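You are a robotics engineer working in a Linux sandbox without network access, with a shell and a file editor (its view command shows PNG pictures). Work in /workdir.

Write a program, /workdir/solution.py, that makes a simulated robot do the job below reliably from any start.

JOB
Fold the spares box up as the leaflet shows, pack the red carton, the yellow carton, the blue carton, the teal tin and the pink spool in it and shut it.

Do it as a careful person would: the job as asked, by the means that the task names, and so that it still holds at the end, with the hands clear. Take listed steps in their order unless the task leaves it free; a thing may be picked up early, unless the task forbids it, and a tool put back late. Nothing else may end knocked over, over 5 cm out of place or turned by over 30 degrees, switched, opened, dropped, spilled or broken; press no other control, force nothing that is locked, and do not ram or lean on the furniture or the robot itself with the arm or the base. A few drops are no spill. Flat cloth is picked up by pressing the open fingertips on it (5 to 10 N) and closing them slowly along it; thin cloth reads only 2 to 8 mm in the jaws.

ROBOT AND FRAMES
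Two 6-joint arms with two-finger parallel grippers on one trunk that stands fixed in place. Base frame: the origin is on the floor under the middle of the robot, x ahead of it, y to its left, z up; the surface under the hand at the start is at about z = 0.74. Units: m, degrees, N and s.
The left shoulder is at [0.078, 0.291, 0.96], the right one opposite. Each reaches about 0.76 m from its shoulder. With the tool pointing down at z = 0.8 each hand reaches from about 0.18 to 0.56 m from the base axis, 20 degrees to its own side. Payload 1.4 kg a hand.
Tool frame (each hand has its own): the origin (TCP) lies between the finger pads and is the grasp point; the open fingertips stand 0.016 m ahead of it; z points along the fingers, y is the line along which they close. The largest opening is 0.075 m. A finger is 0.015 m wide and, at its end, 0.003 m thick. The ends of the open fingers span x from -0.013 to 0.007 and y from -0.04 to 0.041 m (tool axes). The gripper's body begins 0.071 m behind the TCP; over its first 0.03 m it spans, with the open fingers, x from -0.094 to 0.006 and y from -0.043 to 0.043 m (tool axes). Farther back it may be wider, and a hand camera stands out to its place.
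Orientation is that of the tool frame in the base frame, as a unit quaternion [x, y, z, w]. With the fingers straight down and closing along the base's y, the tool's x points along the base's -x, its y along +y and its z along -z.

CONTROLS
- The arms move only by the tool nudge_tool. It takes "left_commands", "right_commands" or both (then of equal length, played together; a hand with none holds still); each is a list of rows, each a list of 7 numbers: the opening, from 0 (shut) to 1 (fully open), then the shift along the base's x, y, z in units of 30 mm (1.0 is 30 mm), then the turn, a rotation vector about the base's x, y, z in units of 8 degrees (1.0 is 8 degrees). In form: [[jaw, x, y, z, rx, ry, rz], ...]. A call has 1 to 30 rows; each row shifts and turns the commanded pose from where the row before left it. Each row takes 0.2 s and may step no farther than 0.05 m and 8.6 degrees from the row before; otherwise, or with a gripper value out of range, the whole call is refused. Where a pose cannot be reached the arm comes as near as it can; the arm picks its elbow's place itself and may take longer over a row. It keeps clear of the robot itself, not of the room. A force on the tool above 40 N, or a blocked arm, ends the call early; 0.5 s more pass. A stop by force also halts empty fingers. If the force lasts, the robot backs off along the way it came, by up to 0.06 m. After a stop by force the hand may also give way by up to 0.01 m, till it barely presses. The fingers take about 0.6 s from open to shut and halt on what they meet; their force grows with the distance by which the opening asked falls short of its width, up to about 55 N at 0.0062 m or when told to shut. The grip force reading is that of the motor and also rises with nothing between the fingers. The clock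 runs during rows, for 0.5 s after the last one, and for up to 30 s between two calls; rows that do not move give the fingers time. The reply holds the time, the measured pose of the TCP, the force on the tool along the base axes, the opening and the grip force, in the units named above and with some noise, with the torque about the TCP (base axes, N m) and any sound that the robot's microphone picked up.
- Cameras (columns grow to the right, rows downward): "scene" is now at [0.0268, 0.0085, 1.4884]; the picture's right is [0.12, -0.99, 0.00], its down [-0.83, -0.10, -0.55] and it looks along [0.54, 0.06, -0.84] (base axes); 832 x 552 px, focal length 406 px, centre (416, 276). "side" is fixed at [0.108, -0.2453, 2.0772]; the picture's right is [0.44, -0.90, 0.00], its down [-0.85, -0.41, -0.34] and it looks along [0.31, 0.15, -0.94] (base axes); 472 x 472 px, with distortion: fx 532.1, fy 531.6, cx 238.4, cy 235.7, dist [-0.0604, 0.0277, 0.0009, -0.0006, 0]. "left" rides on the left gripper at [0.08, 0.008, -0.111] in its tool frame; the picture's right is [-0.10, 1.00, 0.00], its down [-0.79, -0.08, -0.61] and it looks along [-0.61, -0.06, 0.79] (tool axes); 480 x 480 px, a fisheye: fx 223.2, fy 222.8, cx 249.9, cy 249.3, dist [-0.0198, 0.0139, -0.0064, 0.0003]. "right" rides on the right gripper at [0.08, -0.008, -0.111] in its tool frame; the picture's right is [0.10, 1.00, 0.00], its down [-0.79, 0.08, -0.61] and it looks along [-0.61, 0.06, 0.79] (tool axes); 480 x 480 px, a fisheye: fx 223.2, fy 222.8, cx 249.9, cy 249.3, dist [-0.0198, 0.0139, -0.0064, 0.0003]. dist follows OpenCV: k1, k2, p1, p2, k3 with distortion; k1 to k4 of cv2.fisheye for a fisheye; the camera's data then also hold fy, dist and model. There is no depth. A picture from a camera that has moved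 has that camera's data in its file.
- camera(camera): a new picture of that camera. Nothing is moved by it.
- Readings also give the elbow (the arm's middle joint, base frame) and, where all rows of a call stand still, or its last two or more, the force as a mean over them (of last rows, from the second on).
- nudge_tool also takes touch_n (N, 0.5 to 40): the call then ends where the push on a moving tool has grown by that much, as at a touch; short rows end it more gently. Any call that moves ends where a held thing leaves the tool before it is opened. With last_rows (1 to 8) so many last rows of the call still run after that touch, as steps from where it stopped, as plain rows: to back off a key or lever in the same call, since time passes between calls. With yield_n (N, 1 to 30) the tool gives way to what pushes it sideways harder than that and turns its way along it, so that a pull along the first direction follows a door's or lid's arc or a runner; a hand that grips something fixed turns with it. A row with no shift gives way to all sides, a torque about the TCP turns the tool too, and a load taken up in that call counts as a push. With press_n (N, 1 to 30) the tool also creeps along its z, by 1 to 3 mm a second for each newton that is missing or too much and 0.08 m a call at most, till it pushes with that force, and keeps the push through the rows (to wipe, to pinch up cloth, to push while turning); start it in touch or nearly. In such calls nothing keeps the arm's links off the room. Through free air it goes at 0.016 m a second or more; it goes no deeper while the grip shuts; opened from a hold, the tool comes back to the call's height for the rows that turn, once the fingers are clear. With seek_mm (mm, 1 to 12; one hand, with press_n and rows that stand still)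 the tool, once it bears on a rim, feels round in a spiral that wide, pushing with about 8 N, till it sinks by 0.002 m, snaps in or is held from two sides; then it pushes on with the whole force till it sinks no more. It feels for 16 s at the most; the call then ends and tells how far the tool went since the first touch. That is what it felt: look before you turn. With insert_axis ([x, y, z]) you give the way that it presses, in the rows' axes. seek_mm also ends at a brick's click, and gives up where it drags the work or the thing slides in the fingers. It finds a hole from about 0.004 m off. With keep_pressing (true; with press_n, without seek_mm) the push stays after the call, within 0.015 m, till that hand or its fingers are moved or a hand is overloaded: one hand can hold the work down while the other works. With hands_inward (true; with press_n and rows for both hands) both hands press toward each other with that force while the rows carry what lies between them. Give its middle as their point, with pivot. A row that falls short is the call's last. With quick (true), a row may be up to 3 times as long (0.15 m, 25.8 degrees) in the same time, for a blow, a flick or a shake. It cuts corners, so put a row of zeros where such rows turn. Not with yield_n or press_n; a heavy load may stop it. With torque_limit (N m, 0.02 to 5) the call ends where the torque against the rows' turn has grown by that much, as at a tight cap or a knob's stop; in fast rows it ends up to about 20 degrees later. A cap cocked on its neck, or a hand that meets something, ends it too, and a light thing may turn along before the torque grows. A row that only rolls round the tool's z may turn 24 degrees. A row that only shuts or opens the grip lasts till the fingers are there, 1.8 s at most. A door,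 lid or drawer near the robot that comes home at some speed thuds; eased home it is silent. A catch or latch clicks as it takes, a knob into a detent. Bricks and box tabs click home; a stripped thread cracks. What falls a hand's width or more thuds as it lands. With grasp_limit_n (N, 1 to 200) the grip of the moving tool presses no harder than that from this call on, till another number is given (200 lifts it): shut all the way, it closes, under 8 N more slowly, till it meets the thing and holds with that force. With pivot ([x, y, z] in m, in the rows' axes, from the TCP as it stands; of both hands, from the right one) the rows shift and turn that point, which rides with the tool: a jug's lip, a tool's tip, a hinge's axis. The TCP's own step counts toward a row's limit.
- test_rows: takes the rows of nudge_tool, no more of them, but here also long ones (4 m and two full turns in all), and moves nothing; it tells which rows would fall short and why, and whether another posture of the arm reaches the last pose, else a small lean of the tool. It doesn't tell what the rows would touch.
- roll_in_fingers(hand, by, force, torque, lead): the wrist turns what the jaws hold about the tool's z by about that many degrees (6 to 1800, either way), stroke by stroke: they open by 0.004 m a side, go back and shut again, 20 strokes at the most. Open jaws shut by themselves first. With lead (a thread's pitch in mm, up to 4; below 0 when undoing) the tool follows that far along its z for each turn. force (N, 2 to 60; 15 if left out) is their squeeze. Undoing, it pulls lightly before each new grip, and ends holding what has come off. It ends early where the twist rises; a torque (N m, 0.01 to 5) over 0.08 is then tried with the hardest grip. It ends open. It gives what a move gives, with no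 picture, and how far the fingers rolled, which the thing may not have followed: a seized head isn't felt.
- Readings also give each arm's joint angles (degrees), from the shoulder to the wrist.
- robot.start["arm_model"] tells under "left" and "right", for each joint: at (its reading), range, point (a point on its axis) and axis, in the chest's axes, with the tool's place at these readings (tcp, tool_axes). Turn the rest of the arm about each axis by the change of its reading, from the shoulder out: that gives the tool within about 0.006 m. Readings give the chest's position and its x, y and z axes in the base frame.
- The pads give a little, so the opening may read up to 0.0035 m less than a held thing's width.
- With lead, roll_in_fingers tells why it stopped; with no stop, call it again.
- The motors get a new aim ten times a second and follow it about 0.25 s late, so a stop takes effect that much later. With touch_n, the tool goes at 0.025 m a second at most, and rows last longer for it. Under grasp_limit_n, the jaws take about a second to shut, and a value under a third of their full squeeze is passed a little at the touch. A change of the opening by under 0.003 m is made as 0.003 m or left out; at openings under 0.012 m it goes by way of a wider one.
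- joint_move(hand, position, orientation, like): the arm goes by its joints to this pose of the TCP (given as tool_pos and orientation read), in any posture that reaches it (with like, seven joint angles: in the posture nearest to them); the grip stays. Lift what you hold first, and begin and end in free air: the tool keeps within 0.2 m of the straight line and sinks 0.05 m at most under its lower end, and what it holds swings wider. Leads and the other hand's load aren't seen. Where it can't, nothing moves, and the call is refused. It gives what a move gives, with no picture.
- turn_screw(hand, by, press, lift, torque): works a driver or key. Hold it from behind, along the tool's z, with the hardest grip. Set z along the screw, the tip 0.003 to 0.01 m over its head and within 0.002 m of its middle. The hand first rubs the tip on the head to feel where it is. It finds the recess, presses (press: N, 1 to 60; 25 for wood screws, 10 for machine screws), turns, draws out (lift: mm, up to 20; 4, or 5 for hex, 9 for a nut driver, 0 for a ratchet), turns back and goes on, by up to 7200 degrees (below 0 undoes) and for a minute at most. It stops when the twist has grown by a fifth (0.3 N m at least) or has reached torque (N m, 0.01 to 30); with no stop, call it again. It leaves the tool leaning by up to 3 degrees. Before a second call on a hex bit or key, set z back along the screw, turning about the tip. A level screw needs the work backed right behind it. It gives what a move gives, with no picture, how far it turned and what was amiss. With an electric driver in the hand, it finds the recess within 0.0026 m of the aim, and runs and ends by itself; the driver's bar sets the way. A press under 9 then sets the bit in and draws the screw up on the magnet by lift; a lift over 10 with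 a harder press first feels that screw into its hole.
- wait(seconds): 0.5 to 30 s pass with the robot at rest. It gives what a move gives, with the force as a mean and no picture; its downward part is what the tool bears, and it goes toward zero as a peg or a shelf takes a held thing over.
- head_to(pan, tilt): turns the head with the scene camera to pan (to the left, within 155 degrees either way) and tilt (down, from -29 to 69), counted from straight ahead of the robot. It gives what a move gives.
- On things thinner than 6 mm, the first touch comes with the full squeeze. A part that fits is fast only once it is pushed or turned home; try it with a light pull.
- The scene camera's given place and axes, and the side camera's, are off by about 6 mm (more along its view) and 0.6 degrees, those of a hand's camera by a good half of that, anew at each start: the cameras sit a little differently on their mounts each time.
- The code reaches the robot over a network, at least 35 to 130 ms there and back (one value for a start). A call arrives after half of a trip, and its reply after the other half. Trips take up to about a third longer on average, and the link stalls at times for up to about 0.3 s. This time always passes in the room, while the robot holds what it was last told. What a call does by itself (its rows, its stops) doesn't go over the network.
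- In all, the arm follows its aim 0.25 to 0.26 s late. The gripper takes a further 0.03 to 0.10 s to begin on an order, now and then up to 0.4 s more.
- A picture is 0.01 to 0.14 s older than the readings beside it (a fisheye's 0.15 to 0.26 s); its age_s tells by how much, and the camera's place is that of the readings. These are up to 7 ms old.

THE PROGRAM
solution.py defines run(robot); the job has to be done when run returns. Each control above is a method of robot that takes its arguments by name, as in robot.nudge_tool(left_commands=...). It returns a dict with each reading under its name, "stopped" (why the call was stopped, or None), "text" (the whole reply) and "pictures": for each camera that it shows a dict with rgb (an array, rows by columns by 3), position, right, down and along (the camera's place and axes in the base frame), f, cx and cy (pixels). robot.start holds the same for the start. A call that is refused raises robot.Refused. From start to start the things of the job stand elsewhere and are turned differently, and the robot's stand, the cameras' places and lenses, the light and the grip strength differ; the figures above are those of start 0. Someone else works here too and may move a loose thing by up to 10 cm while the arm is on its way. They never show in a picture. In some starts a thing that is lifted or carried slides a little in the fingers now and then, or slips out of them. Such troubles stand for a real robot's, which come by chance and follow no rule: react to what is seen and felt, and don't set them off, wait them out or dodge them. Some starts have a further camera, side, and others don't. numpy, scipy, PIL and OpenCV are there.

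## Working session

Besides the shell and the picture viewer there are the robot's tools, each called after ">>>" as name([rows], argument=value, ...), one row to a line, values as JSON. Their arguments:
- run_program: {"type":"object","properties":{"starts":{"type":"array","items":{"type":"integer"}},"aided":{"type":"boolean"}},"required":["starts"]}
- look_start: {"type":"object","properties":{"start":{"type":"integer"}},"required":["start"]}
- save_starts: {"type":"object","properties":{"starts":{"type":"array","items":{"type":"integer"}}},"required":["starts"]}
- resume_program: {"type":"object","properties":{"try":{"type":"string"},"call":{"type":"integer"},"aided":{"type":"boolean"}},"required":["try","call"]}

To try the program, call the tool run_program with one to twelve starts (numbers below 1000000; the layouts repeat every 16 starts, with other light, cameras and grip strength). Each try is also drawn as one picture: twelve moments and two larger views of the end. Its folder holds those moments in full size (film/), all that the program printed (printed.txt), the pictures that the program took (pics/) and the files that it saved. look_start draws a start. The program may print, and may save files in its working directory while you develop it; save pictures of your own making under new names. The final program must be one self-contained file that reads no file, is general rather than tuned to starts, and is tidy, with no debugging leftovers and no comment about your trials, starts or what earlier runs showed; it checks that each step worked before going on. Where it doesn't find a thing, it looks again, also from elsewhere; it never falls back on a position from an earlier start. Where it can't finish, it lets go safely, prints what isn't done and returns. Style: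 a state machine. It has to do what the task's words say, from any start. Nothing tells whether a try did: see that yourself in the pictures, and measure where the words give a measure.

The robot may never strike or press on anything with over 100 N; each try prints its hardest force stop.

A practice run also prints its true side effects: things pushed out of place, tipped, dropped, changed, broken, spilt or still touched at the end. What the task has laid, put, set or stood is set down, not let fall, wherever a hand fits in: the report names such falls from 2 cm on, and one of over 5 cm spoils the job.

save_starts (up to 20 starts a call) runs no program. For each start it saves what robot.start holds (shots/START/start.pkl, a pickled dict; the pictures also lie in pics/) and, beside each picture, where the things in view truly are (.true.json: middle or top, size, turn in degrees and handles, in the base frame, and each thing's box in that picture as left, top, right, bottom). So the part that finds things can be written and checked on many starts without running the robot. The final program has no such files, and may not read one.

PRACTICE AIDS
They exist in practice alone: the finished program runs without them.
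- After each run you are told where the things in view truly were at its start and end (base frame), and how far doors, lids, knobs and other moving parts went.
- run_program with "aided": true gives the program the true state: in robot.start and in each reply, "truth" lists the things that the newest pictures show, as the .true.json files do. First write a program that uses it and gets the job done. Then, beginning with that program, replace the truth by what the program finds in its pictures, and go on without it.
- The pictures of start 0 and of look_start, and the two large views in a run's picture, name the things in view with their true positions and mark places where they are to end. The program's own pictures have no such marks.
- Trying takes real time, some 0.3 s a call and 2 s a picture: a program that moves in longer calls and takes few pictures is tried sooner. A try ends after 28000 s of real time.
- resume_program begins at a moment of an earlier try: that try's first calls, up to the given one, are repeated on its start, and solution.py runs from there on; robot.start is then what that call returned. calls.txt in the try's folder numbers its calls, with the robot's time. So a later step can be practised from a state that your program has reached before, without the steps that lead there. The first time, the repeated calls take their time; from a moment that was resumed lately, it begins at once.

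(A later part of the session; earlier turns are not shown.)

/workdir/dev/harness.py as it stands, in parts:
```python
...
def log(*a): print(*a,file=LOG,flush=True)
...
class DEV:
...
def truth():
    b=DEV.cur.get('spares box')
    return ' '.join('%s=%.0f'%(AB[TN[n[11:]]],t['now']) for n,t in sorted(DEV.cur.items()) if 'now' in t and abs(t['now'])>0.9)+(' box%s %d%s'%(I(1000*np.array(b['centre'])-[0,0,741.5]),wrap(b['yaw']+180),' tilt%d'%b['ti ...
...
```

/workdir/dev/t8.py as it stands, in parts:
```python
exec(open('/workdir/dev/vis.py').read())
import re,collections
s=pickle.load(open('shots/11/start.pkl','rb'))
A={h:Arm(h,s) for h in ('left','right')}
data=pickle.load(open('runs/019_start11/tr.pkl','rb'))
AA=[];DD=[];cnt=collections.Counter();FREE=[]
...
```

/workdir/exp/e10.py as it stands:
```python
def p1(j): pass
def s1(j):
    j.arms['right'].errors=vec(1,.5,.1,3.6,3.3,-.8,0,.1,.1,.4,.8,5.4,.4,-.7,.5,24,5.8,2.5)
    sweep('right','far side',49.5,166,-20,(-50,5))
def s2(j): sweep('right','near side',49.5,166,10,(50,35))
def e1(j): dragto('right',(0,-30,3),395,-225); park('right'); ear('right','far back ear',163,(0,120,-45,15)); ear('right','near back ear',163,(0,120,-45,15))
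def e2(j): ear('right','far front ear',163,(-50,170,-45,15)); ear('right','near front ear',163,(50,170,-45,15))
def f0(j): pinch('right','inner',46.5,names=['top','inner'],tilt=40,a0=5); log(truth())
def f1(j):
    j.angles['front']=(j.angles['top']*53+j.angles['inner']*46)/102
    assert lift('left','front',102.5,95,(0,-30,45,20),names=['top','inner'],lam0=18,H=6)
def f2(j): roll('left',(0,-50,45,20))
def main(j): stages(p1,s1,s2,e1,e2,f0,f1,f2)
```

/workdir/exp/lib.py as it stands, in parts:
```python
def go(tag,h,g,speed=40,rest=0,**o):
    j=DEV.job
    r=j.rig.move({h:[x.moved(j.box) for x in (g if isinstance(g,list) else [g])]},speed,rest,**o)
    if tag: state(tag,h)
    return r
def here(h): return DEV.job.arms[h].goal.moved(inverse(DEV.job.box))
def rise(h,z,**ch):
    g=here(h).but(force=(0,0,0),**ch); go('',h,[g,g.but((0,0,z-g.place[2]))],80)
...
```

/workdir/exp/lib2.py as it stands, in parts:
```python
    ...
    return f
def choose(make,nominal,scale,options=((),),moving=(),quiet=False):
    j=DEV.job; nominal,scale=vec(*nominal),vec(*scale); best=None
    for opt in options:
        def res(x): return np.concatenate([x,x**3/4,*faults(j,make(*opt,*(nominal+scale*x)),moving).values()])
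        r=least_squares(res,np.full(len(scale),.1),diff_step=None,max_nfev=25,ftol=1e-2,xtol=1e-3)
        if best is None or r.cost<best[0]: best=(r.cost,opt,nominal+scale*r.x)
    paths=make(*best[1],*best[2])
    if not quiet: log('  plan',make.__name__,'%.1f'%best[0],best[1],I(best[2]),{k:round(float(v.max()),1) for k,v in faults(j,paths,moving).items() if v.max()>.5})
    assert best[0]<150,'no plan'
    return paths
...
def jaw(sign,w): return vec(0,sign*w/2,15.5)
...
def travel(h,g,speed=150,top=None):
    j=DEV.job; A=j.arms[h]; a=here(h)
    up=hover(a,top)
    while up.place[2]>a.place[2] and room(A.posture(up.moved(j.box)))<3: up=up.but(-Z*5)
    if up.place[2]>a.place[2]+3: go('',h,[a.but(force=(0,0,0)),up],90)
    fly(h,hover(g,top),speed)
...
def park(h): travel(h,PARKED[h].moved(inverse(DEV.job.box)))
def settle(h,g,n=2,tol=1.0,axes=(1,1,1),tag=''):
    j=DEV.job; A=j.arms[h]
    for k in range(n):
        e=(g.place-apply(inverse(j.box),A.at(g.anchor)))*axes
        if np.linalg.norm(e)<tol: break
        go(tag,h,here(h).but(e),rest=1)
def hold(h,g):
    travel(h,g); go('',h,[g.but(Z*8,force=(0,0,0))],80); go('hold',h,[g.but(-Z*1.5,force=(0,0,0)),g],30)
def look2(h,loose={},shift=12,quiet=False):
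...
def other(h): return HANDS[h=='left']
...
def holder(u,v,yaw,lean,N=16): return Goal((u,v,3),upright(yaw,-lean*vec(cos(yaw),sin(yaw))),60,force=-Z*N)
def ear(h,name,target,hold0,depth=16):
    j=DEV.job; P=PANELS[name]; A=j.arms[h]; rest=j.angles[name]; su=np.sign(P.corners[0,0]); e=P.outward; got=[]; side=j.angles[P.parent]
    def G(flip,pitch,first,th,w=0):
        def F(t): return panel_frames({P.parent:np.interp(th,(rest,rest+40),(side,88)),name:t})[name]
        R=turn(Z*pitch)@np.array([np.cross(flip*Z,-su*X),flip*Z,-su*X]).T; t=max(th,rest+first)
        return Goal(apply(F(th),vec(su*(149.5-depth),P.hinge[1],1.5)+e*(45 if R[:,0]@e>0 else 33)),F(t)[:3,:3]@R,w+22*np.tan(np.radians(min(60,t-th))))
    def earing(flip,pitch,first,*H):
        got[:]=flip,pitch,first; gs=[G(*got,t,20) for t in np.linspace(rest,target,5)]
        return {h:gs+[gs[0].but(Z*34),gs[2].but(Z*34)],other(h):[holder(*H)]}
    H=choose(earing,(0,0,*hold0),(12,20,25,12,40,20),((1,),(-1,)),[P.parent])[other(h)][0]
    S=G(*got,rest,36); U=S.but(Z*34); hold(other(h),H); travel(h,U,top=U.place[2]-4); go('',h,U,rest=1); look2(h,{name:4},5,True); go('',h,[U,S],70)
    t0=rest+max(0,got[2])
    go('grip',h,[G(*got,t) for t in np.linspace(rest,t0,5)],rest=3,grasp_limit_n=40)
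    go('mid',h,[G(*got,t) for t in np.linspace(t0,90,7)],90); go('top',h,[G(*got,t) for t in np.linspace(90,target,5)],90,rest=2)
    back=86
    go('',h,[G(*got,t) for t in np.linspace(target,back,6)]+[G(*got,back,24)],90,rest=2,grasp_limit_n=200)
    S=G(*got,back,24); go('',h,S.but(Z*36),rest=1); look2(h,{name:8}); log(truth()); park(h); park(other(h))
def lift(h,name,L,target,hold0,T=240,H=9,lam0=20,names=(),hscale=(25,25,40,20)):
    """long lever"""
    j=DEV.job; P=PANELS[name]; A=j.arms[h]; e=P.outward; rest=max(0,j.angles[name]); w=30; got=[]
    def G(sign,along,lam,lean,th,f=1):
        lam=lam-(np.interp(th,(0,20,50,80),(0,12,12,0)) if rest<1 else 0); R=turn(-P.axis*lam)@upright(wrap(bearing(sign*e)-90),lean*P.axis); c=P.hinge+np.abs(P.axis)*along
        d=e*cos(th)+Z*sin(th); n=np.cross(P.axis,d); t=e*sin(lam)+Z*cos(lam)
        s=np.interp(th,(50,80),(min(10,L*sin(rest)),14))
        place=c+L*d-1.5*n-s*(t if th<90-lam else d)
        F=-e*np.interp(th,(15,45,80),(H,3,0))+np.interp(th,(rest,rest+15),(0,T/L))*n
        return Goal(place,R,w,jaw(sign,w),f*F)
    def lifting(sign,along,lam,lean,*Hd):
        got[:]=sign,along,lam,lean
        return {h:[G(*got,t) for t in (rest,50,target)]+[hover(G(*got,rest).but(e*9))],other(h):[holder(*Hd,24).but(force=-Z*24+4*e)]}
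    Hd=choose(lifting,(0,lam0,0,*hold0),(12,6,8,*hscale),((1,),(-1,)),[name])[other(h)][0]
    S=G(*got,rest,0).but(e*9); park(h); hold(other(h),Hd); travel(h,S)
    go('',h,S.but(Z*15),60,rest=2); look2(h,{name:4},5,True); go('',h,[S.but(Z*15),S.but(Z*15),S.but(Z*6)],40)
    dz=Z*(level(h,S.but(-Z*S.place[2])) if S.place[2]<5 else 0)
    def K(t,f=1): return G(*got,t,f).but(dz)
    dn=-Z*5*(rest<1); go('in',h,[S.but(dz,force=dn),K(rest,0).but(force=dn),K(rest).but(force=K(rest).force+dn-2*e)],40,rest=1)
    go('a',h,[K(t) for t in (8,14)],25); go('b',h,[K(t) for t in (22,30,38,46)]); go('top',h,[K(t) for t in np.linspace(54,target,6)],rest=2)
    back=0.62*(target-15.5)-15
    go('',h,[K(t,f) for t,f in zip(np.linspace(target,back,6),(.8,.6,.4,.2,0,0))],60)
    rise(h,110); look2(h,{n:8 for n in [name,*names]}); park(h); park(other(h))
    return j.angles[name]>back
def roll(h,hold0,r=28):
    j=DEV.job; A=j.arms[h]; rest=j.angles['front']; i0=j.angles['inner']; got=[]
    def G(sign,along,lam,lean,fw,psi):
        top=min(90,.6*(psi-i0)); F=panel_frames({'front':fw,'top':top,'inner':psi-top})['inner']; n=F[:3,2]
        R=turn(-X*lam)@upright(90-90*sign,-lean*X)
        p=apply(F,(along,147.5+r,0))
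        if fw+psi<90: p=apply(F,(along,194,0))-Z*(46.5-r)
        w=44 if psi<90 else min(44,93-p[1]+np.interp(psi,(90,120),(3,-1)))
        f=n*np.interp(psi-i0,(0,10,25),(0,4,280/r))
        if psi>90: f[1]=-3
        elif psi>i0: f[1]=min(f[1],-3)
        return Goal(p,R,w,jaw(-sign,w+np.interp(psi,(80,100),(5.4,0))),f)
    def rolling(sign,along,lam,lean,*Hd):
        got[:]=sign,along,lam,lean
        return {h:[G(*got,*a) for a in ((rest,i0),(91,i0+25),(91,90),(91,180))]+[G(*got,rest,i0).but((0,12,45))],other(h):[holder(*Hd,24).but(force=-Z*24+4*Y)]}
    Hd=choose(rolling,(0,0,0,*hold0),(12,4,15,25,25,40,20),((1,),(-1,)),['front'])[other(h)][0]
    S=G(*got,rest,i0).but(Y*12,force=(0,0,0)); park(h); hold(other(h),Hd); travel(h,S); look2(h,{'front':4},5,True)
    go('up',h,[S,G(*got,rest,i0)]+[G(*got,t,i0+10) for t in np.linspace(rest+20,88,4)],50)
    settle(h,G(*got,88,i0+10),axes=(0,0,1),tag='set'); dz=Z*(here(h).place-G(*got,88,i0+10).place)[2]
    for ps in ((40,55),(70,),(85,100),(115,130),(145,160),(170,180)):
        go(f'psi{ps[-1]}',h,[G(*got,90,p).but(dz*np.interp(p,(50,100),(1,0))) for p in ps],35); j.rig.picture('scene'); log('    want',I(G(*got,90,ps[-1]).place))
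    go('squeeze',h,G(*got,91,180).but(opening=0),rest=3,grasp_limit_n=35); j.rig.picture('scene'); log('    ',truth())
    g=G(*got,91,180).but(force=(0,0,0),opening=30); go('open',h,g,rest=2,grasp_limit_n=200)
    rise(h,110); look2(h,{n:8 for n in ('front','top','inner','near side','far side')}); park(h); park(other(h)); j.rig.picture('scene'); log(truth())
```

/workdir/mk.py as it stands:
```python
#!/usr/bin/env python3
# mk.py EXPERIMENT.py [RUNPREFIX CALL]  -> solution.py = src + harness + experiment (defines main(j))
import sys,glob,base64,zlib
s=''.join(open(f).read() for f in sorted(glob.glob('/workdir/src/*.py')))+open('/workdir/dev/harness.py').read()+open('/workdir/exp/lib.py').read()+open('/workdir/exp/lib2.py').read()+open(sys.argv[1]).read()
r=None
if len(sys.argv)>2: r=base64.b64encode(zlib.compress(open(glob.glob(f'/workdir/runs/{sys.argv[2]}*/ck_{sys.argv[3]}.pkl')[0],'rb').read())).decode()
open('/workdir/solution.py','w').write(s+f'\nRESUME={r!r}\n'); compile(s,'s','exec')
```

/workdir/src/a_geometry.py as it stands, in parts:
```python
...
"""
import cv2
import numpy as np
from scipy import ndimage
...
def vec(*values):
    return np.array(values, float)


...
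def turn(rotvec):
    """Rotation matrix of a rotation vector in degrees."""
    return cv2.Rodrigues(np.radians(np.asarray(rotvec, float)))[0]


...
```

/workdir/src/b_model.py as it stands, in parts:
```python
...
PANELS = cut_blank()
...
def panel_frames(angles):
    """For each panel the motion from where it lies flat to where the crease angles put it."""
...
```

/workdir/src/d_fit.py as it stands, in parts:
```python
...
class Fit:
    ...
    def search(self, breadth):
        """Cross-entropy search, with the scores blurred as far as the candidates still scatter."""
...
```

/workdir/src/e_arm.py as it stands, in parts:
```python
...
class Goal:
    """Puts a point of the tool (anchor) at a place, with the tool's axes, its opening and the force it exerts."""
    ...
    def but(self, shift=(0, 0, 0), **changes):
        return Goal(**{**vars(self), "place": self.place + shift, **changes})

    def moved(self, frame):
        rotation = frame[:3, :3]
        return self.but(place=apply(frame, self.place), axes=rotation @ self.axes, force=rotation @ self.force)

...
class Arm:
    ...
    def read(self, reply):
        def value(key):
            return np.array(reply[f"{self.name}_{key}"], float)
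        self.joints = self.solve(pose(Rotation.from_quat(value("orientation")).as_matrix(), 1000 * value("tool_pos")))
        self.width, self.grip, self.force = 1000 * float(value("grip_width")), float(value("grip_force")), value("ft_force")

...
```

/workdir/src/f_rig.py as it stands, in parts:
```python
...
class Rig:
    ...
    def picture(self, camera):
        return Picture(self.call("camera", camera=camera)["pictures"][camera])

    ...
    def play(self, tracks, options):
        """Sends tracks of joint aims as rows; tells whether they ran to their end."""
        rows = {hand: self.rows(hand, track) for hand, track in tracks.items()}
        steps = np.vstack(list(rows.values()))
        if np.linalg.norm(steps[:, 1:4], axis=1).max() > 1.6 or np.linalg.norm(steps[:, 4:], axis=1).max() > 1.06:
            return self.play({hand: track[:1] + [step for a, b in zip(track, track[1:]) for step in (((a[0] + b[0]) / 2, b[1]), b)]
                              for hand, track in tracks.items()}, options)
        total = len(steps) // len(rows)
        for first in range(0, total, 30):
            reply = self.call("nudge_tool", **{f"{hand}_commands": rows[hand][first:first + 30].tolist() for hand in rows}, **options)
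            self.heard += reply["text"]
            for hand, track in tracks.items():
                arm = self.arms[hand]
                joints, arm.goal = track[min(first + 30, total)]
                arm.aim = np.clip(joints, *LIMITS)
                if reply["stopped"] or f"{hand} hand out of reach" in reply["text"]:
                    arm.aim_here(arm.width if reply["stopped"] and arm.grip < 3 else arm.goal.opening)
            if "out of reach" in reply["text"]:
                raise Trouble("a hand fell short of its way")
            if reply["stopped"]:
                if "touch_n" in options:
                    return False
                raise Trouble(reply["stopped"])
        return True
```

View /tmp/a.png

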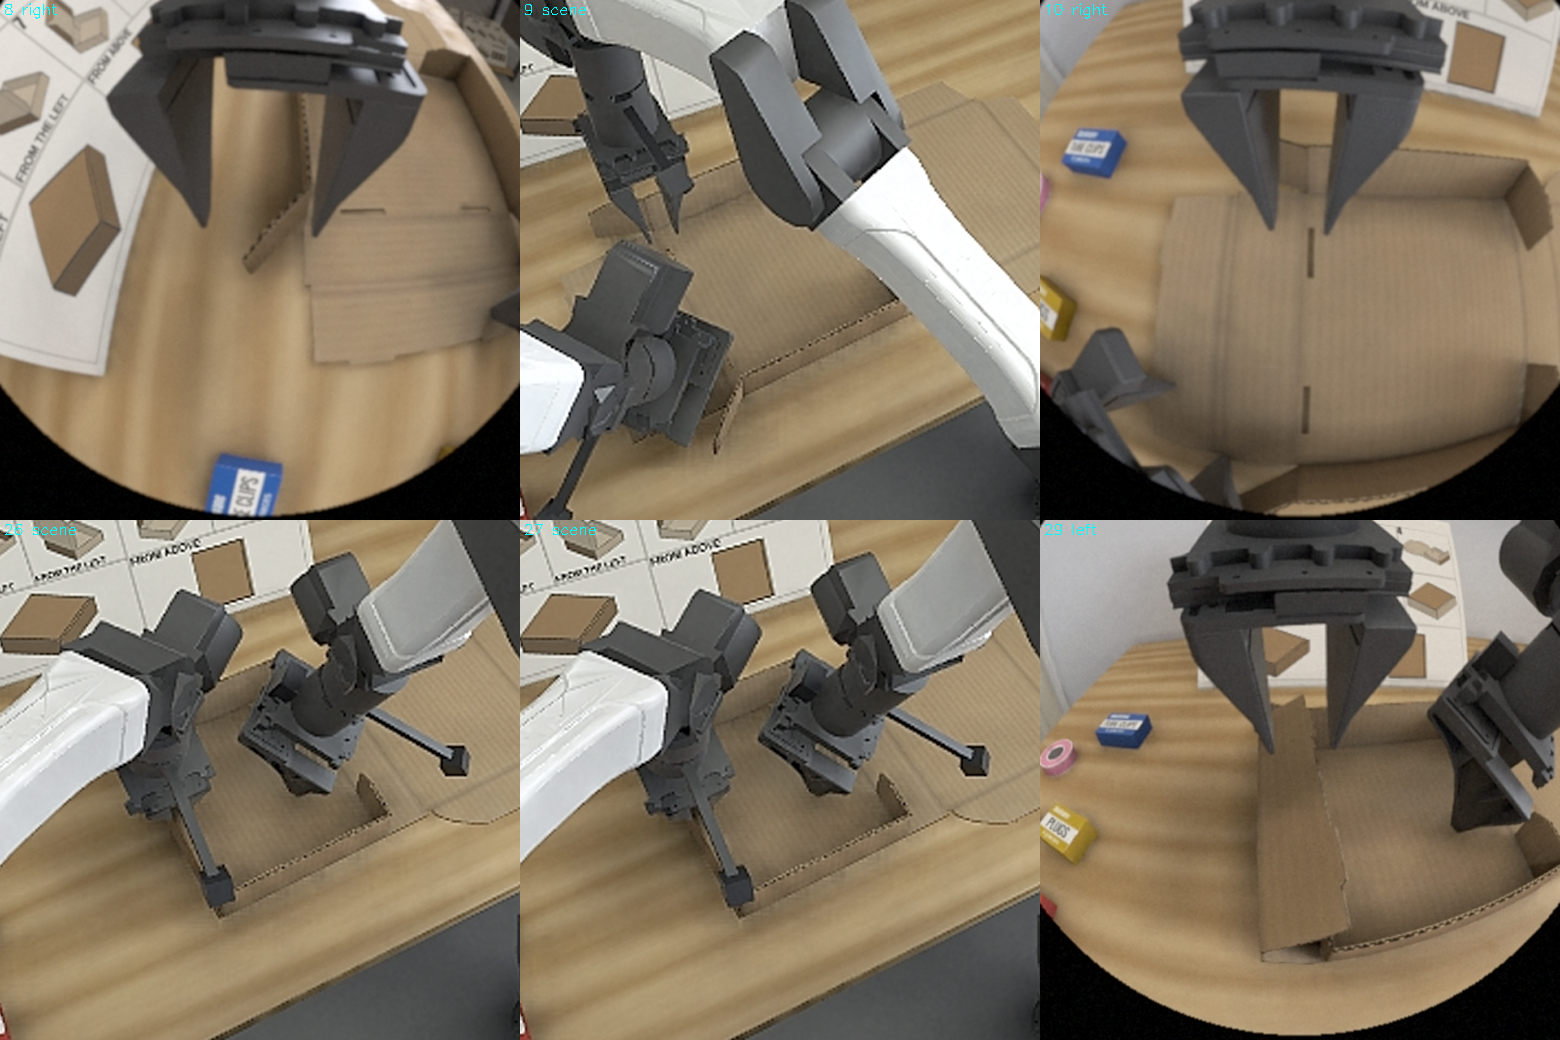

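```bash
cd /workdir
python3 - <<'E'
s=open('exp/lib2.py').read()
a=s.index("def ear("); b=s.index("def lift(")
s=s[:a]+'''def ear(h,name,target,hold0):
    for k in range(3):
        if DEV.job.angles[name]>83: return
        stroke(h,name,target,hold0)
    assert DEV.job.angles[name]>80
def stroke(h,name,target,hold0):
    j=DEV.job; P=PANELS[name]; A=j.arms[h]; rest=j.angles[name]; su=np.sign(P.corners[0,0]); e=P.outward; got=[]; side=j.angles[P.parent]
    def G(flip,pitch,th,w=0):
        F=panel_frames({P.parent:np.interp(th,(rest,rest+40),(side,89)),name:th})[name]
        R=turn(Z*pitch)@np.array([np.cross(flip*Z,-su*X),flip*Z,-su*X]).T
        r,depth=(45,17) if R[:,0]@e>0 else (34,24)
        return Goal(vec(su*(149.5-depth),P.hinge[1],1.5)+e*r,R,w).moved(F)
    def earing(flip,end,pitch,*H):
        got[:]=flip,pitch; gs=[G(*got,t,20) for t in np.linspace(rest,end,5)]
        return {h:gs+[gs[0].but(Z*36),gs[2].but(Z*36)],other(h):[holder(*H)]}
    for end in (target,70,40):
        try: H=choose(earing,(0,*hold0),(12,25,12,40,20),((1,end),(-1,end)),[P.parent],most=12)[other(h)][0]; break
        except AssertionError: pass
    S=G(*got,rest,36); U=S.but(-S.axes[:,2]*38); hold(other(h),H); travel(h,U,top=U.place[2]-4); go('',h,U,rest=1); look2(h,{name:4},5,True); go('',h,[U,S],70)
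    go('grip',h,G(*got,rest),rest=3,grasp_limit_n=40)
    go('top',h,[G(*got,t) for t in np.linspace(rest,end,12)],90,rest=2)
    back=0.62*(end-21)
    go('',h,[G(*got,t) for t in np.linspace(end,back,6)]+[G(*got,back,24)],90,rest=2,grasp_limit_n=200)
    S=G(*got,back,24); go('',h,S.but(-S.axes[:,2]*38),rest=1); look2(h,{name:8}); park(h); park(other(h))
'''+s[b:]
s=s.replace("moving=(),quiet=False):","moving=(),quiet=False,most=150):").replace("best[0]<150","best[0]<most")
a=s.index("    for ps in ((40,55)"); b=s.index("    rise(h,110); look2(h,{n:8 for n in ('front'")
s=s[:a]+'''    go('p70',h,[G(*got,90,p) for p in (40,55,70)],35); g=G(*got,90,100); go('p100',h,[G(*got,90,85),g],35)
    def D(z,w,N): return Goal((g.place[0],93-w,z),g.axes,w,jaw(-got[0],w),(0,-3,-N))
    go('d30',h,D(30,37,10),35); go('d14',h,D(14,34,10),35,rest=1); go('w22',h,D(13,22,7),25); go('w12',h,D(13,12,4),25,rest=1)
    go('squeeze',h,D(13,10,2).but(opening=0),rest=3,grasp_limit_n=40); j.rig.picture('scene'); log('    ',truth())
    go('open',h,D(13,10,0).but(opening=30,force=(0,0,0)),rest=2,grasp_limit_n=200)
'''+s[b:]
s=s.replace("    settle(h,G(*got,88,i0+10),axes=(0,0,1),tag='set'); dz=Z*(here(h).place-G(*got,88,i0+10).place)[2]\n","")
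open('exp/lib2.py','w').write(s)
E
./mk.py exp/e10.py 043 175
```

```text
(no output)
```

>>> resume_program(try="043_start11", call=175, aided=true)

```text
start 11: the program ran to its end; ended at 720 s after 114 calls; force stops 0; side effects: none; picture: runs/044_start11/film.png
truly, at the start (base frame, m): spares box middle [0.439, -0.161, 0.741], turned -179.0 degrees; red carton middle [0.283, 0.11, 0.751], turned -91.0 degrees; spares box inside top [0.439, -0.163, 0.743], turned -179.0 degrees; yellow carton middle [0.372, 0.09, 0.751], turned -105.0 degrees; blue carton middle [0.527, 0.086, 0.751], turned -97.0 degrees; teal tin middle [0.365, 0.164, 0.751], turned -97.0 degrees; pink spool middle [0.477, 0.172, 0.748], turned -100.0 degrees; spares box right side middle [0.313, -0.163, 0.741], turned to 0.0 degrees (shut 90.0, open 0.0); spares box right back ear middle [0.316, -0.279, 0.741], turned to 0.0 degrees (shut 90.0, open 0.0); spares box right front ear middle [0.311, -0.046, 0.741], turned to -0.0 degrees (shut 90.0, open 0.0); spares box back wall middle [0.442, -0.277, 0.741], turned to -0.0 degrees (shut 90.0, open 0.0); spares box front wall middle [0.437, -0.045, 0.741], turned to -0.0 degrees (shut 90.0, open 0.0); spares box wall top middle [0.437, -0.017, 0.741], turned to -0.0 degrees (shut 90.0, open 0.0); spares box inner wall middle [0.436, 0.011, 0.741], turned to 0.0 degrees (shut 90.0, open 0.0); spares box left side middle [0.566, -0.159, 0.741], turned to 0.0 degrees (shut 90.0, open 0.0); spares box left back ear middle [0.568, -0.274, 0.741], turned to 0.0 degrees (shut 90.0, open 0.0)
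truly, at the end (base frame, m): spares box middle [0.388, -0.219, 0.742], turned 180.0 degrees; red carton middle [0.283, 0.11, 0.751], turned -91.0 degrees; spares box inside top [0.388, -0.221, 0.743], turned 180.0 degrees; yellow carton middle [0.372, 0.09, 0.751], turned -105.0 degrees; blue carton middle [0.527, 0.086, 0.751], turned -97.0 degrees; teal tin middle [0.365, 0.164, 0.751], turned -97.0 degrees; pink spool middle [0.477, 0.172, 0.748], turned -100.0 degrees; spares box right lid wing middle [0.27, -0.449, 0.742], turned to 0.0 degrees (shut 90.0, open 0.0); spares box lid flap middle [0.386, -0.553, 0.742], turned to 0.0 degrees (shut 90.0, open 0.0); spares box lid middle [0.386, -0.446, 0.741], turned to 0.0 degrees (shut 90.0, open 0.0); spares box right back ear middle [0.314, -0.308, 0.766], turned to 86.3 degrees (shut 90.0, open 0.0); spares box back wall middle [0.387, -0.335, 0.741], turned to -0.0 degrees (shut 90.0, open 0.0); spares box left lid wing middle [0.503, -0.45, 0.742], turned to 0.0 degrees (shut 90.0, open 0.0); spares box right side middle [0.287, -0.218, 0.766], turned to 90.2 degrees (shut 90.0, open 0.0); spares box left back ear middle [0.462, -0.31, 0.766], turned to 86.1 degrees (shut 90.0, open 0.0)
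truly, parts that move: spares box right side turns from 90 (shut) to 0 (open) degrees: 0 at the start, 0 to 91.3 on the way, 90.2 at the end; spares box right back ear turns from 90 (shut) to 0 (open) degrees: 0 at the start, -40.5 to 162.1 on the way, 86.3 at the end; spares box right front ear turns from 90 (shut) to 0 (open) degrees: -0 at the start, -40.5 to 152.1 on the way, 87.5 at the end; spares box back wall turns from 90 (shut) to 0 (open) degrees: -0 at the start, -1.6 to 0.5 on the way, -0 at the end; spares box front wall turns from 90 (shut) to 0 (open) degrees: -0 at the start, -2 to 90.5 on the way, 89.7 at the end; spares box wall top turns from 90 (shut) to 0 (open) degrees: -0 at the start, -0.4 to 96.7 on the way, 69.8 at the end; spares box inner wall turns from 90 (shut) to 0 (open) degrees: 0 at the start, 0 to 107.7 on the way, 63.6 at the end; spares box left side turns from 90 (shut) to 0 (open) degrees: 0 at the start, 0 to 92.4 on the way, 89.8 at the end
```

```bash
cd /workdir && ./lg | sed 's/BE[fn]=8. //g' | grep -v ' hold \| p[0-9]0 R\| p23 R\|level'
```

```text
== 044_start11
  plan earing 2529.5 (-1, 163) [-13 -78 166 -45 24] {'rup': 38.9, 'rjoint': 41.9, 'rnod': 4.0, 'ldeck': 2.2, 'arms0': 1.2}
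  plan earing 252.0 (1, 70) [1 -56 187 -55 44] {'rjoint': 22.1, 'ldeck': 0.9, 'arms0': 2.9}
  plan earing 2.6 (1, 40) [-5 -84 168 -97 7] {'lcard': 0.5, 'arms1': 0.5}
183 grip R[121.9 115.   24.3] F[0 -1 0] w2.3 g35 FW=1 FEf=-42 Sf=92 FEn=-40 Sn=88 box[396 -218 2] 1 tilt1
184 top R[ 78.3 115.3  23.4] F[1 -1 1] w2.3 g35 BW=-1 FEf=39 Sf=89 FEn=-40 Sn=88 box[396 -218 2] 1 tilt1
  look 2 57 0.76 [0 -1 -1 0 0 0] FEf 5(5)
  plan earing 0.6 (-1, 163) [-5 -58 172 -57 33] {}
200 grip R[ 93.8 133.6  32. ] F[0 -1 0] w2.3 g36 FEf=5 Sf=91 FEn=-40 Sn=88 box[397 -218 0] 1
202 top R[80.9 47.2 32.7] F[-2 1 0] w2.5 g38 FEf=156 Sf=88 FEn=-40 Sn=88 box[397 -218 0] 1
  look 5 78 0.70 [0 -2 0 0 0 -1] FEf 84(85)
  plan earing 3.4 (-1, 163) [20 73 181 -59 13] {'arms0': 0.7}
217 grip R[-122.7  115.7   23.9] F[-1 0 0] w2.2 g34 BW=-2 FW=1 FEf=85 Sf=88 FEn=-40 Sn=89 box[397 -219 2] 1 tilt1
219 top R[-88.6  59.3  26.5] F[1 2 1] w3.1 g34 FW=-2 IW=1 FEf=85 Sf=88 FEn=152 Sn=87 box[389 -217 0] -1
  look 8 92 0.75 [-2 0 3 0 0 0] FEn 82(84)
CHECKPOINT 227 e2 t=576
  look 11 78 0.72 [0 -7 -3 0 0 -1] WT 1(-0) IW 6(13)
IW=13 FEf=85 Sf=88 FEn=84 Sn=89 box[388 -220 0] 0
CHECKPOINT 245 f0 t=610
  plan lifting 0.4 (1,) [-1 20 -3 4 -40 48 30] {}
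255 in L[ -1.  186.5   4.4] F[-1 8 1] w30.6 g3 IW=14 FEf=85 Sf=88 Sn=89 box[388 -220 0] 0
256 a L[ -0.1 178.3  22.1] F[-3 6 1] w30.4 g2 FW=5 IW=24 FEf=85 Sf=88 FEn=84 WT=7 box[388 -220 0] 0
257 b L[  1.4 142.1  72.6] F[-1 3 -1] w30.2 g1 FW=41 IW=25 FEf=85 Sf=88 FEn=85 WT=8 box[388 -220 0] 0
259 top L[ 0.8 80.  94.9] F[0 3 0] w30.1 g0 FW=83 IW=24 FEf=89 Sf=87 Sn=88 WT=7 box[388 -220 0] 0
  look 14 74 0.78 [0 2 1 0 0 0] FW 40(40) WT 2(1) IW 13(15)
CHECKPOINT 266 f1 t=666
  plan rolling 6.7 (1,) [-6 4 19 -1 -69 90 44] {'rcard': 2.5}
273 up L[-5.6 75.8 85.3] F[-2 4 1] w43.8 g0 FW=90 IW=22 FEf=90 Sf=87 FEn=90 WT=7 box[388 -219 0] 0
274 p70 L[-6.3 56.6 56. ] F[-1 3 6] w44.0 g0 FW=90 IW=35 FEf=91 Sf=88 FEn=92 WT=58 box[388 -219 0] 0
275 p100 L[-8.5 55.9 35.2] F[4 -4 5] w36.1 g1 FW=90 IW=34 FEf=90 FEn=92 Sn=89 WT=91 box[388 -219 0] 0
276 d30 L[-10.3  55.5  22.2] F[0 2 5] w36.2 g2 FW=90 IW=41 FEf=90 FEn=92 Sn=90 WT=97 box[388 -219 0] 0
277 d14 L[-11.9  58.4   4.6] F[0 -1 7] w33.8 g2 FW=90 IW=53 FEf=90 FEn=90 Sn=90 WT=97 box[388 -219 0] 0
278 w22 L[-11.3  68.8   5.5] F[1 0 4] w23.6 g18 FW=89 IW=71 FEf=90 FEn=90 Sn=90 WT=90 box[388 -219 0] 0
279 w12 L[-11.1  77.8   5.2] F[-1 4 4] w14.8 g22 FW=89 IW=100 FEf=90 FEn=90 Sn=90 WT=73 box[388 -219 0] 0
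280 squeeze L[-11.   80.1   5.2] F[-5 9 0] w11.5 g31 FW=90 IW=107 FEf=90 FEn=90 Sn=90 WT=70 box[388 -219 0] 0
     FW=90 IW=107 FEf=90 FEn=90 Sn=90 WT=70 box[388 -219 0] 0
282 open L[-6.4 83.1 10.9] F[1 -2 0] w30.4 g0 FW=90 IW=108 FEf=90 FEn=90 Sn=90 WT=70 box[388 -219 0] 0
  look 18 56 0.74 [0 5 2 0 0 -1] FW 103(90) WT 71(70) IW 107(108) Sn 93(90) Sf 98(90)
Sn=90 box[388 -219 0] 0
CHECKPOINT 289 f2 t=720
```

```bash
cd /workdir && python3 - <<'E'
s=open('exp/lib2.py').read()
s=s.replace("go('d30',h,D(30,37,10),35); go('d14',h,D(14,34,10),35,rest=1); go('w22',h,D(13,22,7),25); go('w12',h,D(13,12,4),25,rest=1)","go('d14',h,[D(30,37,6),D(14,34,6)],35,rest=1); go('w12',h,[D(12,22,4),D(11,12,3)],25,rest=1)")
s=s.replace("go('squeeze',h,D(13,10,2).but(opening=0),rest=3,grasp_limit_n=40)","go('squeeze',h,D(10,10,2).but(opening=0,force=-2*Z),rest=5)")
s=s.replace("go('open',h,D(13,10,0)","go('open',h,D(10,10,0)")
s=s.replace("park(h); park(other(h)); j.rig.picture('scene'); log(truth())","park(h); park(other(h)); j.rig.picture('scene'); j.rig.picture('left'); log(truth())")
open('exp/lib2.py','w').write(s)
E
./mk.py exp/e10.py 044 266; python3 dev/mont.py s520 16 18 19
```

```text
(no output)
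```

View /tmp/a.png

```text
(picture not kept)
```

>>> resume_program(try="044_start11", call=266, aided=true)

```text
start 11: the program ran to its end; ended at 697 s after 10 calls; force stops 0; side effects: spares is still touched; spares front is still touched; spares inner is still touched; picture: runs/045_start11/film.png
truly, at the start (base frame, m): spares box middle [0.439, -0.161, 0.741], turned -179.0 degrees; red carton middle [0.283, 0.11, 0.751], turned -91.0 degrees; spares box inside top [0.439, -0.163, 0.743], turned -179.0 degrees; yellow carton middle [0.372, 0.09, 0.751], turned -105.0 degrees; blue carton middle [0.527, 0.086, 0.751], turned -97.0 degrees; teal tin middle [0.365, 0.164, 0.751], turned -97.0 degrees; pink spool middle [0.477, 0.172, 0.748], turned -100.0 degrees; spares box right side middle [0.313, -0.163, 0.741], turned to 0.0 degrees (shut 90.0, open 0.0); spares box right back ear middle [0.316, -0.279, 0.741], turned to 0.0 degrees (shut 90.0, open 0.0); spares box right front ear middle [0.311, -0.046, 0.741], turned to -0.0 degrees (shut 90.0, open 0.0); spares box back wall middle [0.442, -0.277, 0.741], turned to -0.0 degrees (shut 90.0, open 0.0); spares box front wall middle [0.437, -0.045, 0.741], turned to -0.0 degrees (shut 90.0, open 0.0); spares box wall top middle [0.437, -0.017, 0.741], turned to -0.0 degrees (shut 90.0, open 0.0); spares box inner wall middle [0.436, 0.011, 0.741], turned to 0.0 degrees (shut 90.0, open 0.0); spares box left side middle [0.566, -0.159, 0.741], turned to 0.0 degrees (shut 90.0, open 0.0); spares box left back ear middle [0.568, -0.274, 0.741], turned to 0.0 degrees (shut 90.0, open 0.0)
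truly, at the end (base frame, m): spares box middle [0.389, -0.217, 0.742], turned 180.0 degrees; red carton middle [0.283, 0.11, 0.751], turned -91.0 degrees; spares box inside top [0.389, -0.219, 0.743], turned 180.0 degrees; yellow carton middle [0.372, 0.09, 0.751], turned -105.0 degrees; blue carton middle [0.527, 0.086, 0.751], turned -97.0 degrees; teal tin middle [0.365, 0.164, 0.751], turned -97.0 degrees; pink spool middle [0.477, 0.172, 0.748], turned -100.0 degrees; spares box inner wall middle [0.389, -0.148, 0.771], turned to 45.0 degrees (shut 90.0, open 0.0); spares box front wall middle [0.389, -0.126, 0.767], turned to 90.2 degrees (shut 90.0, open 0.0); spares box wall top middle [0.389, -0.13, 0.791], turned to 96.8 degrees (shut 90.0, open 0.0); spares box back wall middle [0.388, -0.334, 0.742], turned to 0.2 degrees (shut 90.0, open 0.0); spares box right front ear middle [0.317, -0.129, 0.767], turned to 90.5 degrees (shut 90.0, open 0.0); spares box left back ear middle [0.462, -0.308, 0.766], turned to 86.2 degrees (shut 90.0, open 0.0); spares box right back ear middle [0.314, -0.307, 0.766], turned to 86.3 degrees (shut 90.0, open 0.0); spares box left front ear middle [0.461, -0.13, 0.767], turned to 90.1 degrees (shut 90.0, open 0.0); spares box right side middle [0.287, -0.217, 0.767], turned to 90.1 degrees (shut 90.0, open 0.0)
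truly, parts that move: spares box right side turns from 90 (shut) to 0 (open) degrees: 0 at the start, 0 to 90.1 on the way, 90.1 at the end; spares box right back ear turns from 90 (shut) to 0 (open) degrees: 0 at the start, 0 to 86.5 on the way, 86.3 at the end; spares box right front ear turns from 90 (shut) to 0 (open) degrees: -0 at the start, -40.4 to 152.1 on the way, 90.5 at the end; spares box back wall turns from 90 (shut) to 0 (open) degrees: -0 at the start, -1.6 to 0.5 on the way, 0.2 at the end; spares box front wall turns from 90 (shut) to 0 (open) degrees: -0 at the start, -2 to 90.5 on the way, 90.2 at the end; spares box wall top turns from 90 (shut) to 0 (open) degrees: -0 at the start, -0.4 to 96.8 on the way, 96.8 at the end; spares box inner wall turns from 90 (shut) to 0 (open) degrees: 0 at the start, 0 to 45 on the way, 45 at the end; spares box left side turns from 90 (shut) to 0 (open) degrees: 0 at the start, 0 to 91.6 on the way, 87.5 at the end
```

```bash
cd /workdir && ./lg | sed 's/BE[fn]=8. //g' | grep -v ' hold \| p[0-9]0 R\| p23 R\|level'
```

```text
== 045_start11
  plan rolling 6.7 (1,) [-6 4 19 -1 -69 90 44] {'rcard': 2.5}
273 up L[-5.7 75.8 85.5] F[-2 5 1] w43.8 g0 FW=90 IW=22 FEf=90 Sf=87 FEn=90 WT=6 box[388 -219 0] 0
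274 p70 L[-6.4 56.2 58.4] F[0 2 6] w44.0 g0 FW=90 IW=35 FEf=91 Sf=88 FEn=91 WT=53 box[388 -219 0] 0
275 p100 L[-9.8 55.8 31.5] F[-2 5 3] w36.8 g1 FW=90 IW=33 FEf=90 FEn=91 Sn=90 WT=95 box[388 -219 0] 0
   ! 276 ['stopped in row 7 (left hand): the held thing left the tool; the commanded pose is now the measured one']
play:721 < play:817 < move:691 < go:845 < roll:1147 < f2:1162 < stages:862 < main:1163 Trouble('stopped in row 7 (left hand): the held thing left the tool; the commanded pose is now the measured one')
```

```bash
cd /workdir && python3 - <<'E'
s=open('src/f_rig.py').read()
s=s.replace("""            if reply["stopped"]:
                if "touch_n\"""","""            if reply["stopped"]:
                if "left the tool" in reply["stopped"] and not getattr(self, "carrying", False):
                    row = min(total, first + int(re.search(r"row (\\d+)|$", reply["stopped"])[1] or 30))
                    return self.play({hand: [(self.arms[hand].aim, None)] + track[row:] for hand, track in tracks.items()}, options)
                if "touch_n\"""")
open('src/f_rig.py','w').write(s)
s=open('src/a_geometry.py').read().replace('import cv2\n','import re\n\nimport cv2\n')
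open('src/a_geometry.py','w').write(s)
E
./mk.py exp/e10.py 044 266
```

```text
(no output)
```

>>> resume_program(try="044_start11", call=266, aided=true)

```text
start 11: the program ran to its end; ended at 720 s after 23 calls; force stops 0; side effects: none; picture: runs/046_start11/film.png
truly, at the start (base frame, m): spares box middle [0.439, -0.161, 0.741], turned -179.0 degrees; red carton middle [0.283, 0.11, 0.751], turned -91.0 degrees; spares box inside top [0.439, -0.163, 0.743], turned -179.0 degrees; yellow carton middle [0.372, 0.09, 0.751], turned -105.0 degrees; blue carton middle [0.527, 0.086, 0.751], turned -97.0 degrees; teal tin middle [0.365, 0.164, 0.751], turned -97.0 degrees; pink spool middle [0.477, 0.172, 0.748], turned -100.0 degrees; spares box right side middle [0.313, -0.163, 0.741], turned to 0.0 degrees (shut 90.0, open 0.0); spares box right back ear middle [0.316, -0.279, 0.741], turned to 0.0 degrees (shut 90.0, open 0.0); spares box right front ear middle [0.311, -0.046, 0.741], turned to -0.0 degrees (shut 90.0, open 0.0); spares box back wall middle [0.442, -0.277, 0.741], turned to -0.0 degrees (shut 90.0, open 0.0); spares box front wall middle [0.437, -0.045, 0.741], turned to -0.0 degrees (shut 90.0, open 0.0); spares box wall top middle [0.437, -0.017, 0.741], turned to -0.0 degrees (shut 90.0, open 0.0); spares box inner wall middle [0.436, 0.011, 0.741], turned to 0.0 degrees (shut 90.0, open 0.0); spares box left side middle [0.566, -0.159, 0.741], turned to 0.0 degrees (shut 90.0, open 0.0); spares box left back ear middle [0.568, -0.274, 0.741], turned to 0.0 degrees (shut 90.0, open 0.0)
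truly, at the end (base frame, m): spares box middle [0.398, -0.218, 0.741], turned -179.0 degrees; red carton middle [0.283, 0.11, 0.751], turned -91.0 degrees; spares box inside top [0.398, -0.22, 0.743], turned -179.0 degrees; yellow carton middle [0.372, 0.09, 0.751], turned -105.0 degrees; blue carton middle [0.527, 0.086, 0.751], turned -97.0 degrees; teal tin middle [0.365, 0.164, 0.751], turned -97.0 degrees; pink spool middle [0.477, 0.172, 0.748], turned -100.0 degrees; spares box right lid wing middle [0.286, -0.451, 0.742], turned to 0.0 degrees (shut 90.0, open 0.0); spares box lid flap middle [0.404, -0.552, 0.742], turned to 0.0 degrees (shut 90.0, open 0.0); spares box lid middle [0.402, -0.445, 0.741], turned to -0.0 degrees (shut 90.0, open 0.0); spares box right back ear middle [0.326, -0.309, 0.766], turned to 86.3 degrees (shut 90.0, open 0.0); spares box back wall middle [0.4, -0.334, 0.741], turned to 0.0 degrees (shut 90.0, open 0.0); spares box left lid wing middle [0.518, -0.447, 0.742], turned to 0.0 degrees (shut 90.0, open 0.0); spares box left back ear middle [0.474, -0.307, 0.766], turned to 86.2 degrees (shut 90.0, open 0.0); spares box right side middle [0.297, -0.22, 0.766], turned to 90.0 degrees (shut 90.0, open 0.0)
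truly, parts that move: spares box right side turns from 90 (shut) to 0 (open) degrees: 0 at the start, 0 to 90 on the way, 90 at the end; spares box right back ear turns from 90 (shut) to 0 (open) degrees: 0 at the start, 0 to 86.3 on the way, 86.3 at the end; spares box right front ear turns from 90 (shut) to 0 (open) degrees: -0 at the start, -0 to 92.1 on the way, 89.6 at the end; spares box back wall turns from 90 (shut) to 0 (open) degrees: -0 at the start, -0.1 to 0.2 on the way, 0 at the end; spares box front wall turns from 90 (shut) to 0 (open) degrees: -0 at the start, -0 to 90.5 on the way, 89.7 at the end; spares box wall top turns from 90 (shut) to 0 (open) degrees: -0 at the start, -0 to 97.9 on the way, 69.8 at the end; spares box inner wall turns from 90 (shut) to 0 (open) degrees: 0 at the start, 0 to 108.5 on the way, 107.8 at the end; spares box left side turns from 90 (shut) to 0 (open) degrees: 0 at the start, 0 to 90 on the way, 89.9 at the end
```

```bash
cd /workdir && ./lg | sed 's/BE[fn]=8. //g' | grep -v ' hold \| p[0-9]0 R\| p23 R\|level'
```

```text
== 046_start11
  plan rolling 6.7 (1,) [-6 4 19 -1 -69 90 44] {'rcard': 2.5}
273 up L[-5.7 75.7 85.4] F[-4 7 1] w43.8 g0 FW=90 IW=22 FEf=90 Sf=87 FEn=90 WT=6 box[388 -219 0] 0
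274 p70 L[-6.2 55.7 57.8] F[1 1 6] w44.0 g0 FW=90 IW=35 FEf=91 Sf=88 FEn=92 WT=54 box[388 -219 0] 0
275 p100 L[-8.9 54.9 34.9] F[2 -2 3] w37.0 g0 FW=90 IW=34 FEf=90 FEn=92 Sn=89 WT=90 box[388 -219 0] 0
   ! 276 ['stopped in row 7 (left hand): the held thing left the tool; the commanded pose is now the measured one']
277 d14 L[-8.8 58.1 17.1] F[-3 9 9] w33.4 g3 FW=90 IW=47 FEf=90 FEn=90 Sn=90 WT=98 box[389 -218 0] 0
278 w12 L[-8.1 75.3 13.3] F[-5 9 4] w16.9 g34 FW=89 IW=89 FEf=90 FEn=90 Sn=90 WT=79 box[389 -220 0] 0
279 squeeze L[-7.5 80.8 13.1] F[1 -3 4] w10.3 g48 FW=90 IW=108 FEf=90 FEn=90 Sn=90 WT=70 box[389 -220 0] 0
     FW=90 IW=108 FEf=90 FEn=90 Sn=90 WT=70 box[389 -220 0] 0
281 open L[-6.6 80.6 10.3] F[-1 1 0] w30.0 g0 FW=90 IW=108 FEf=90 FEn=90 Sn=90 WT=70 box[389 -220 0] 0
  look 3 56 0.70 [0 3 0 0 0 -1] FW 87(90) WT 67(70) IW 106(108) Sn 93(90) Sf 98(90)
Sn=90 box[398 -218 0] 1
CHECKPOINT 289 f2 t=720
```

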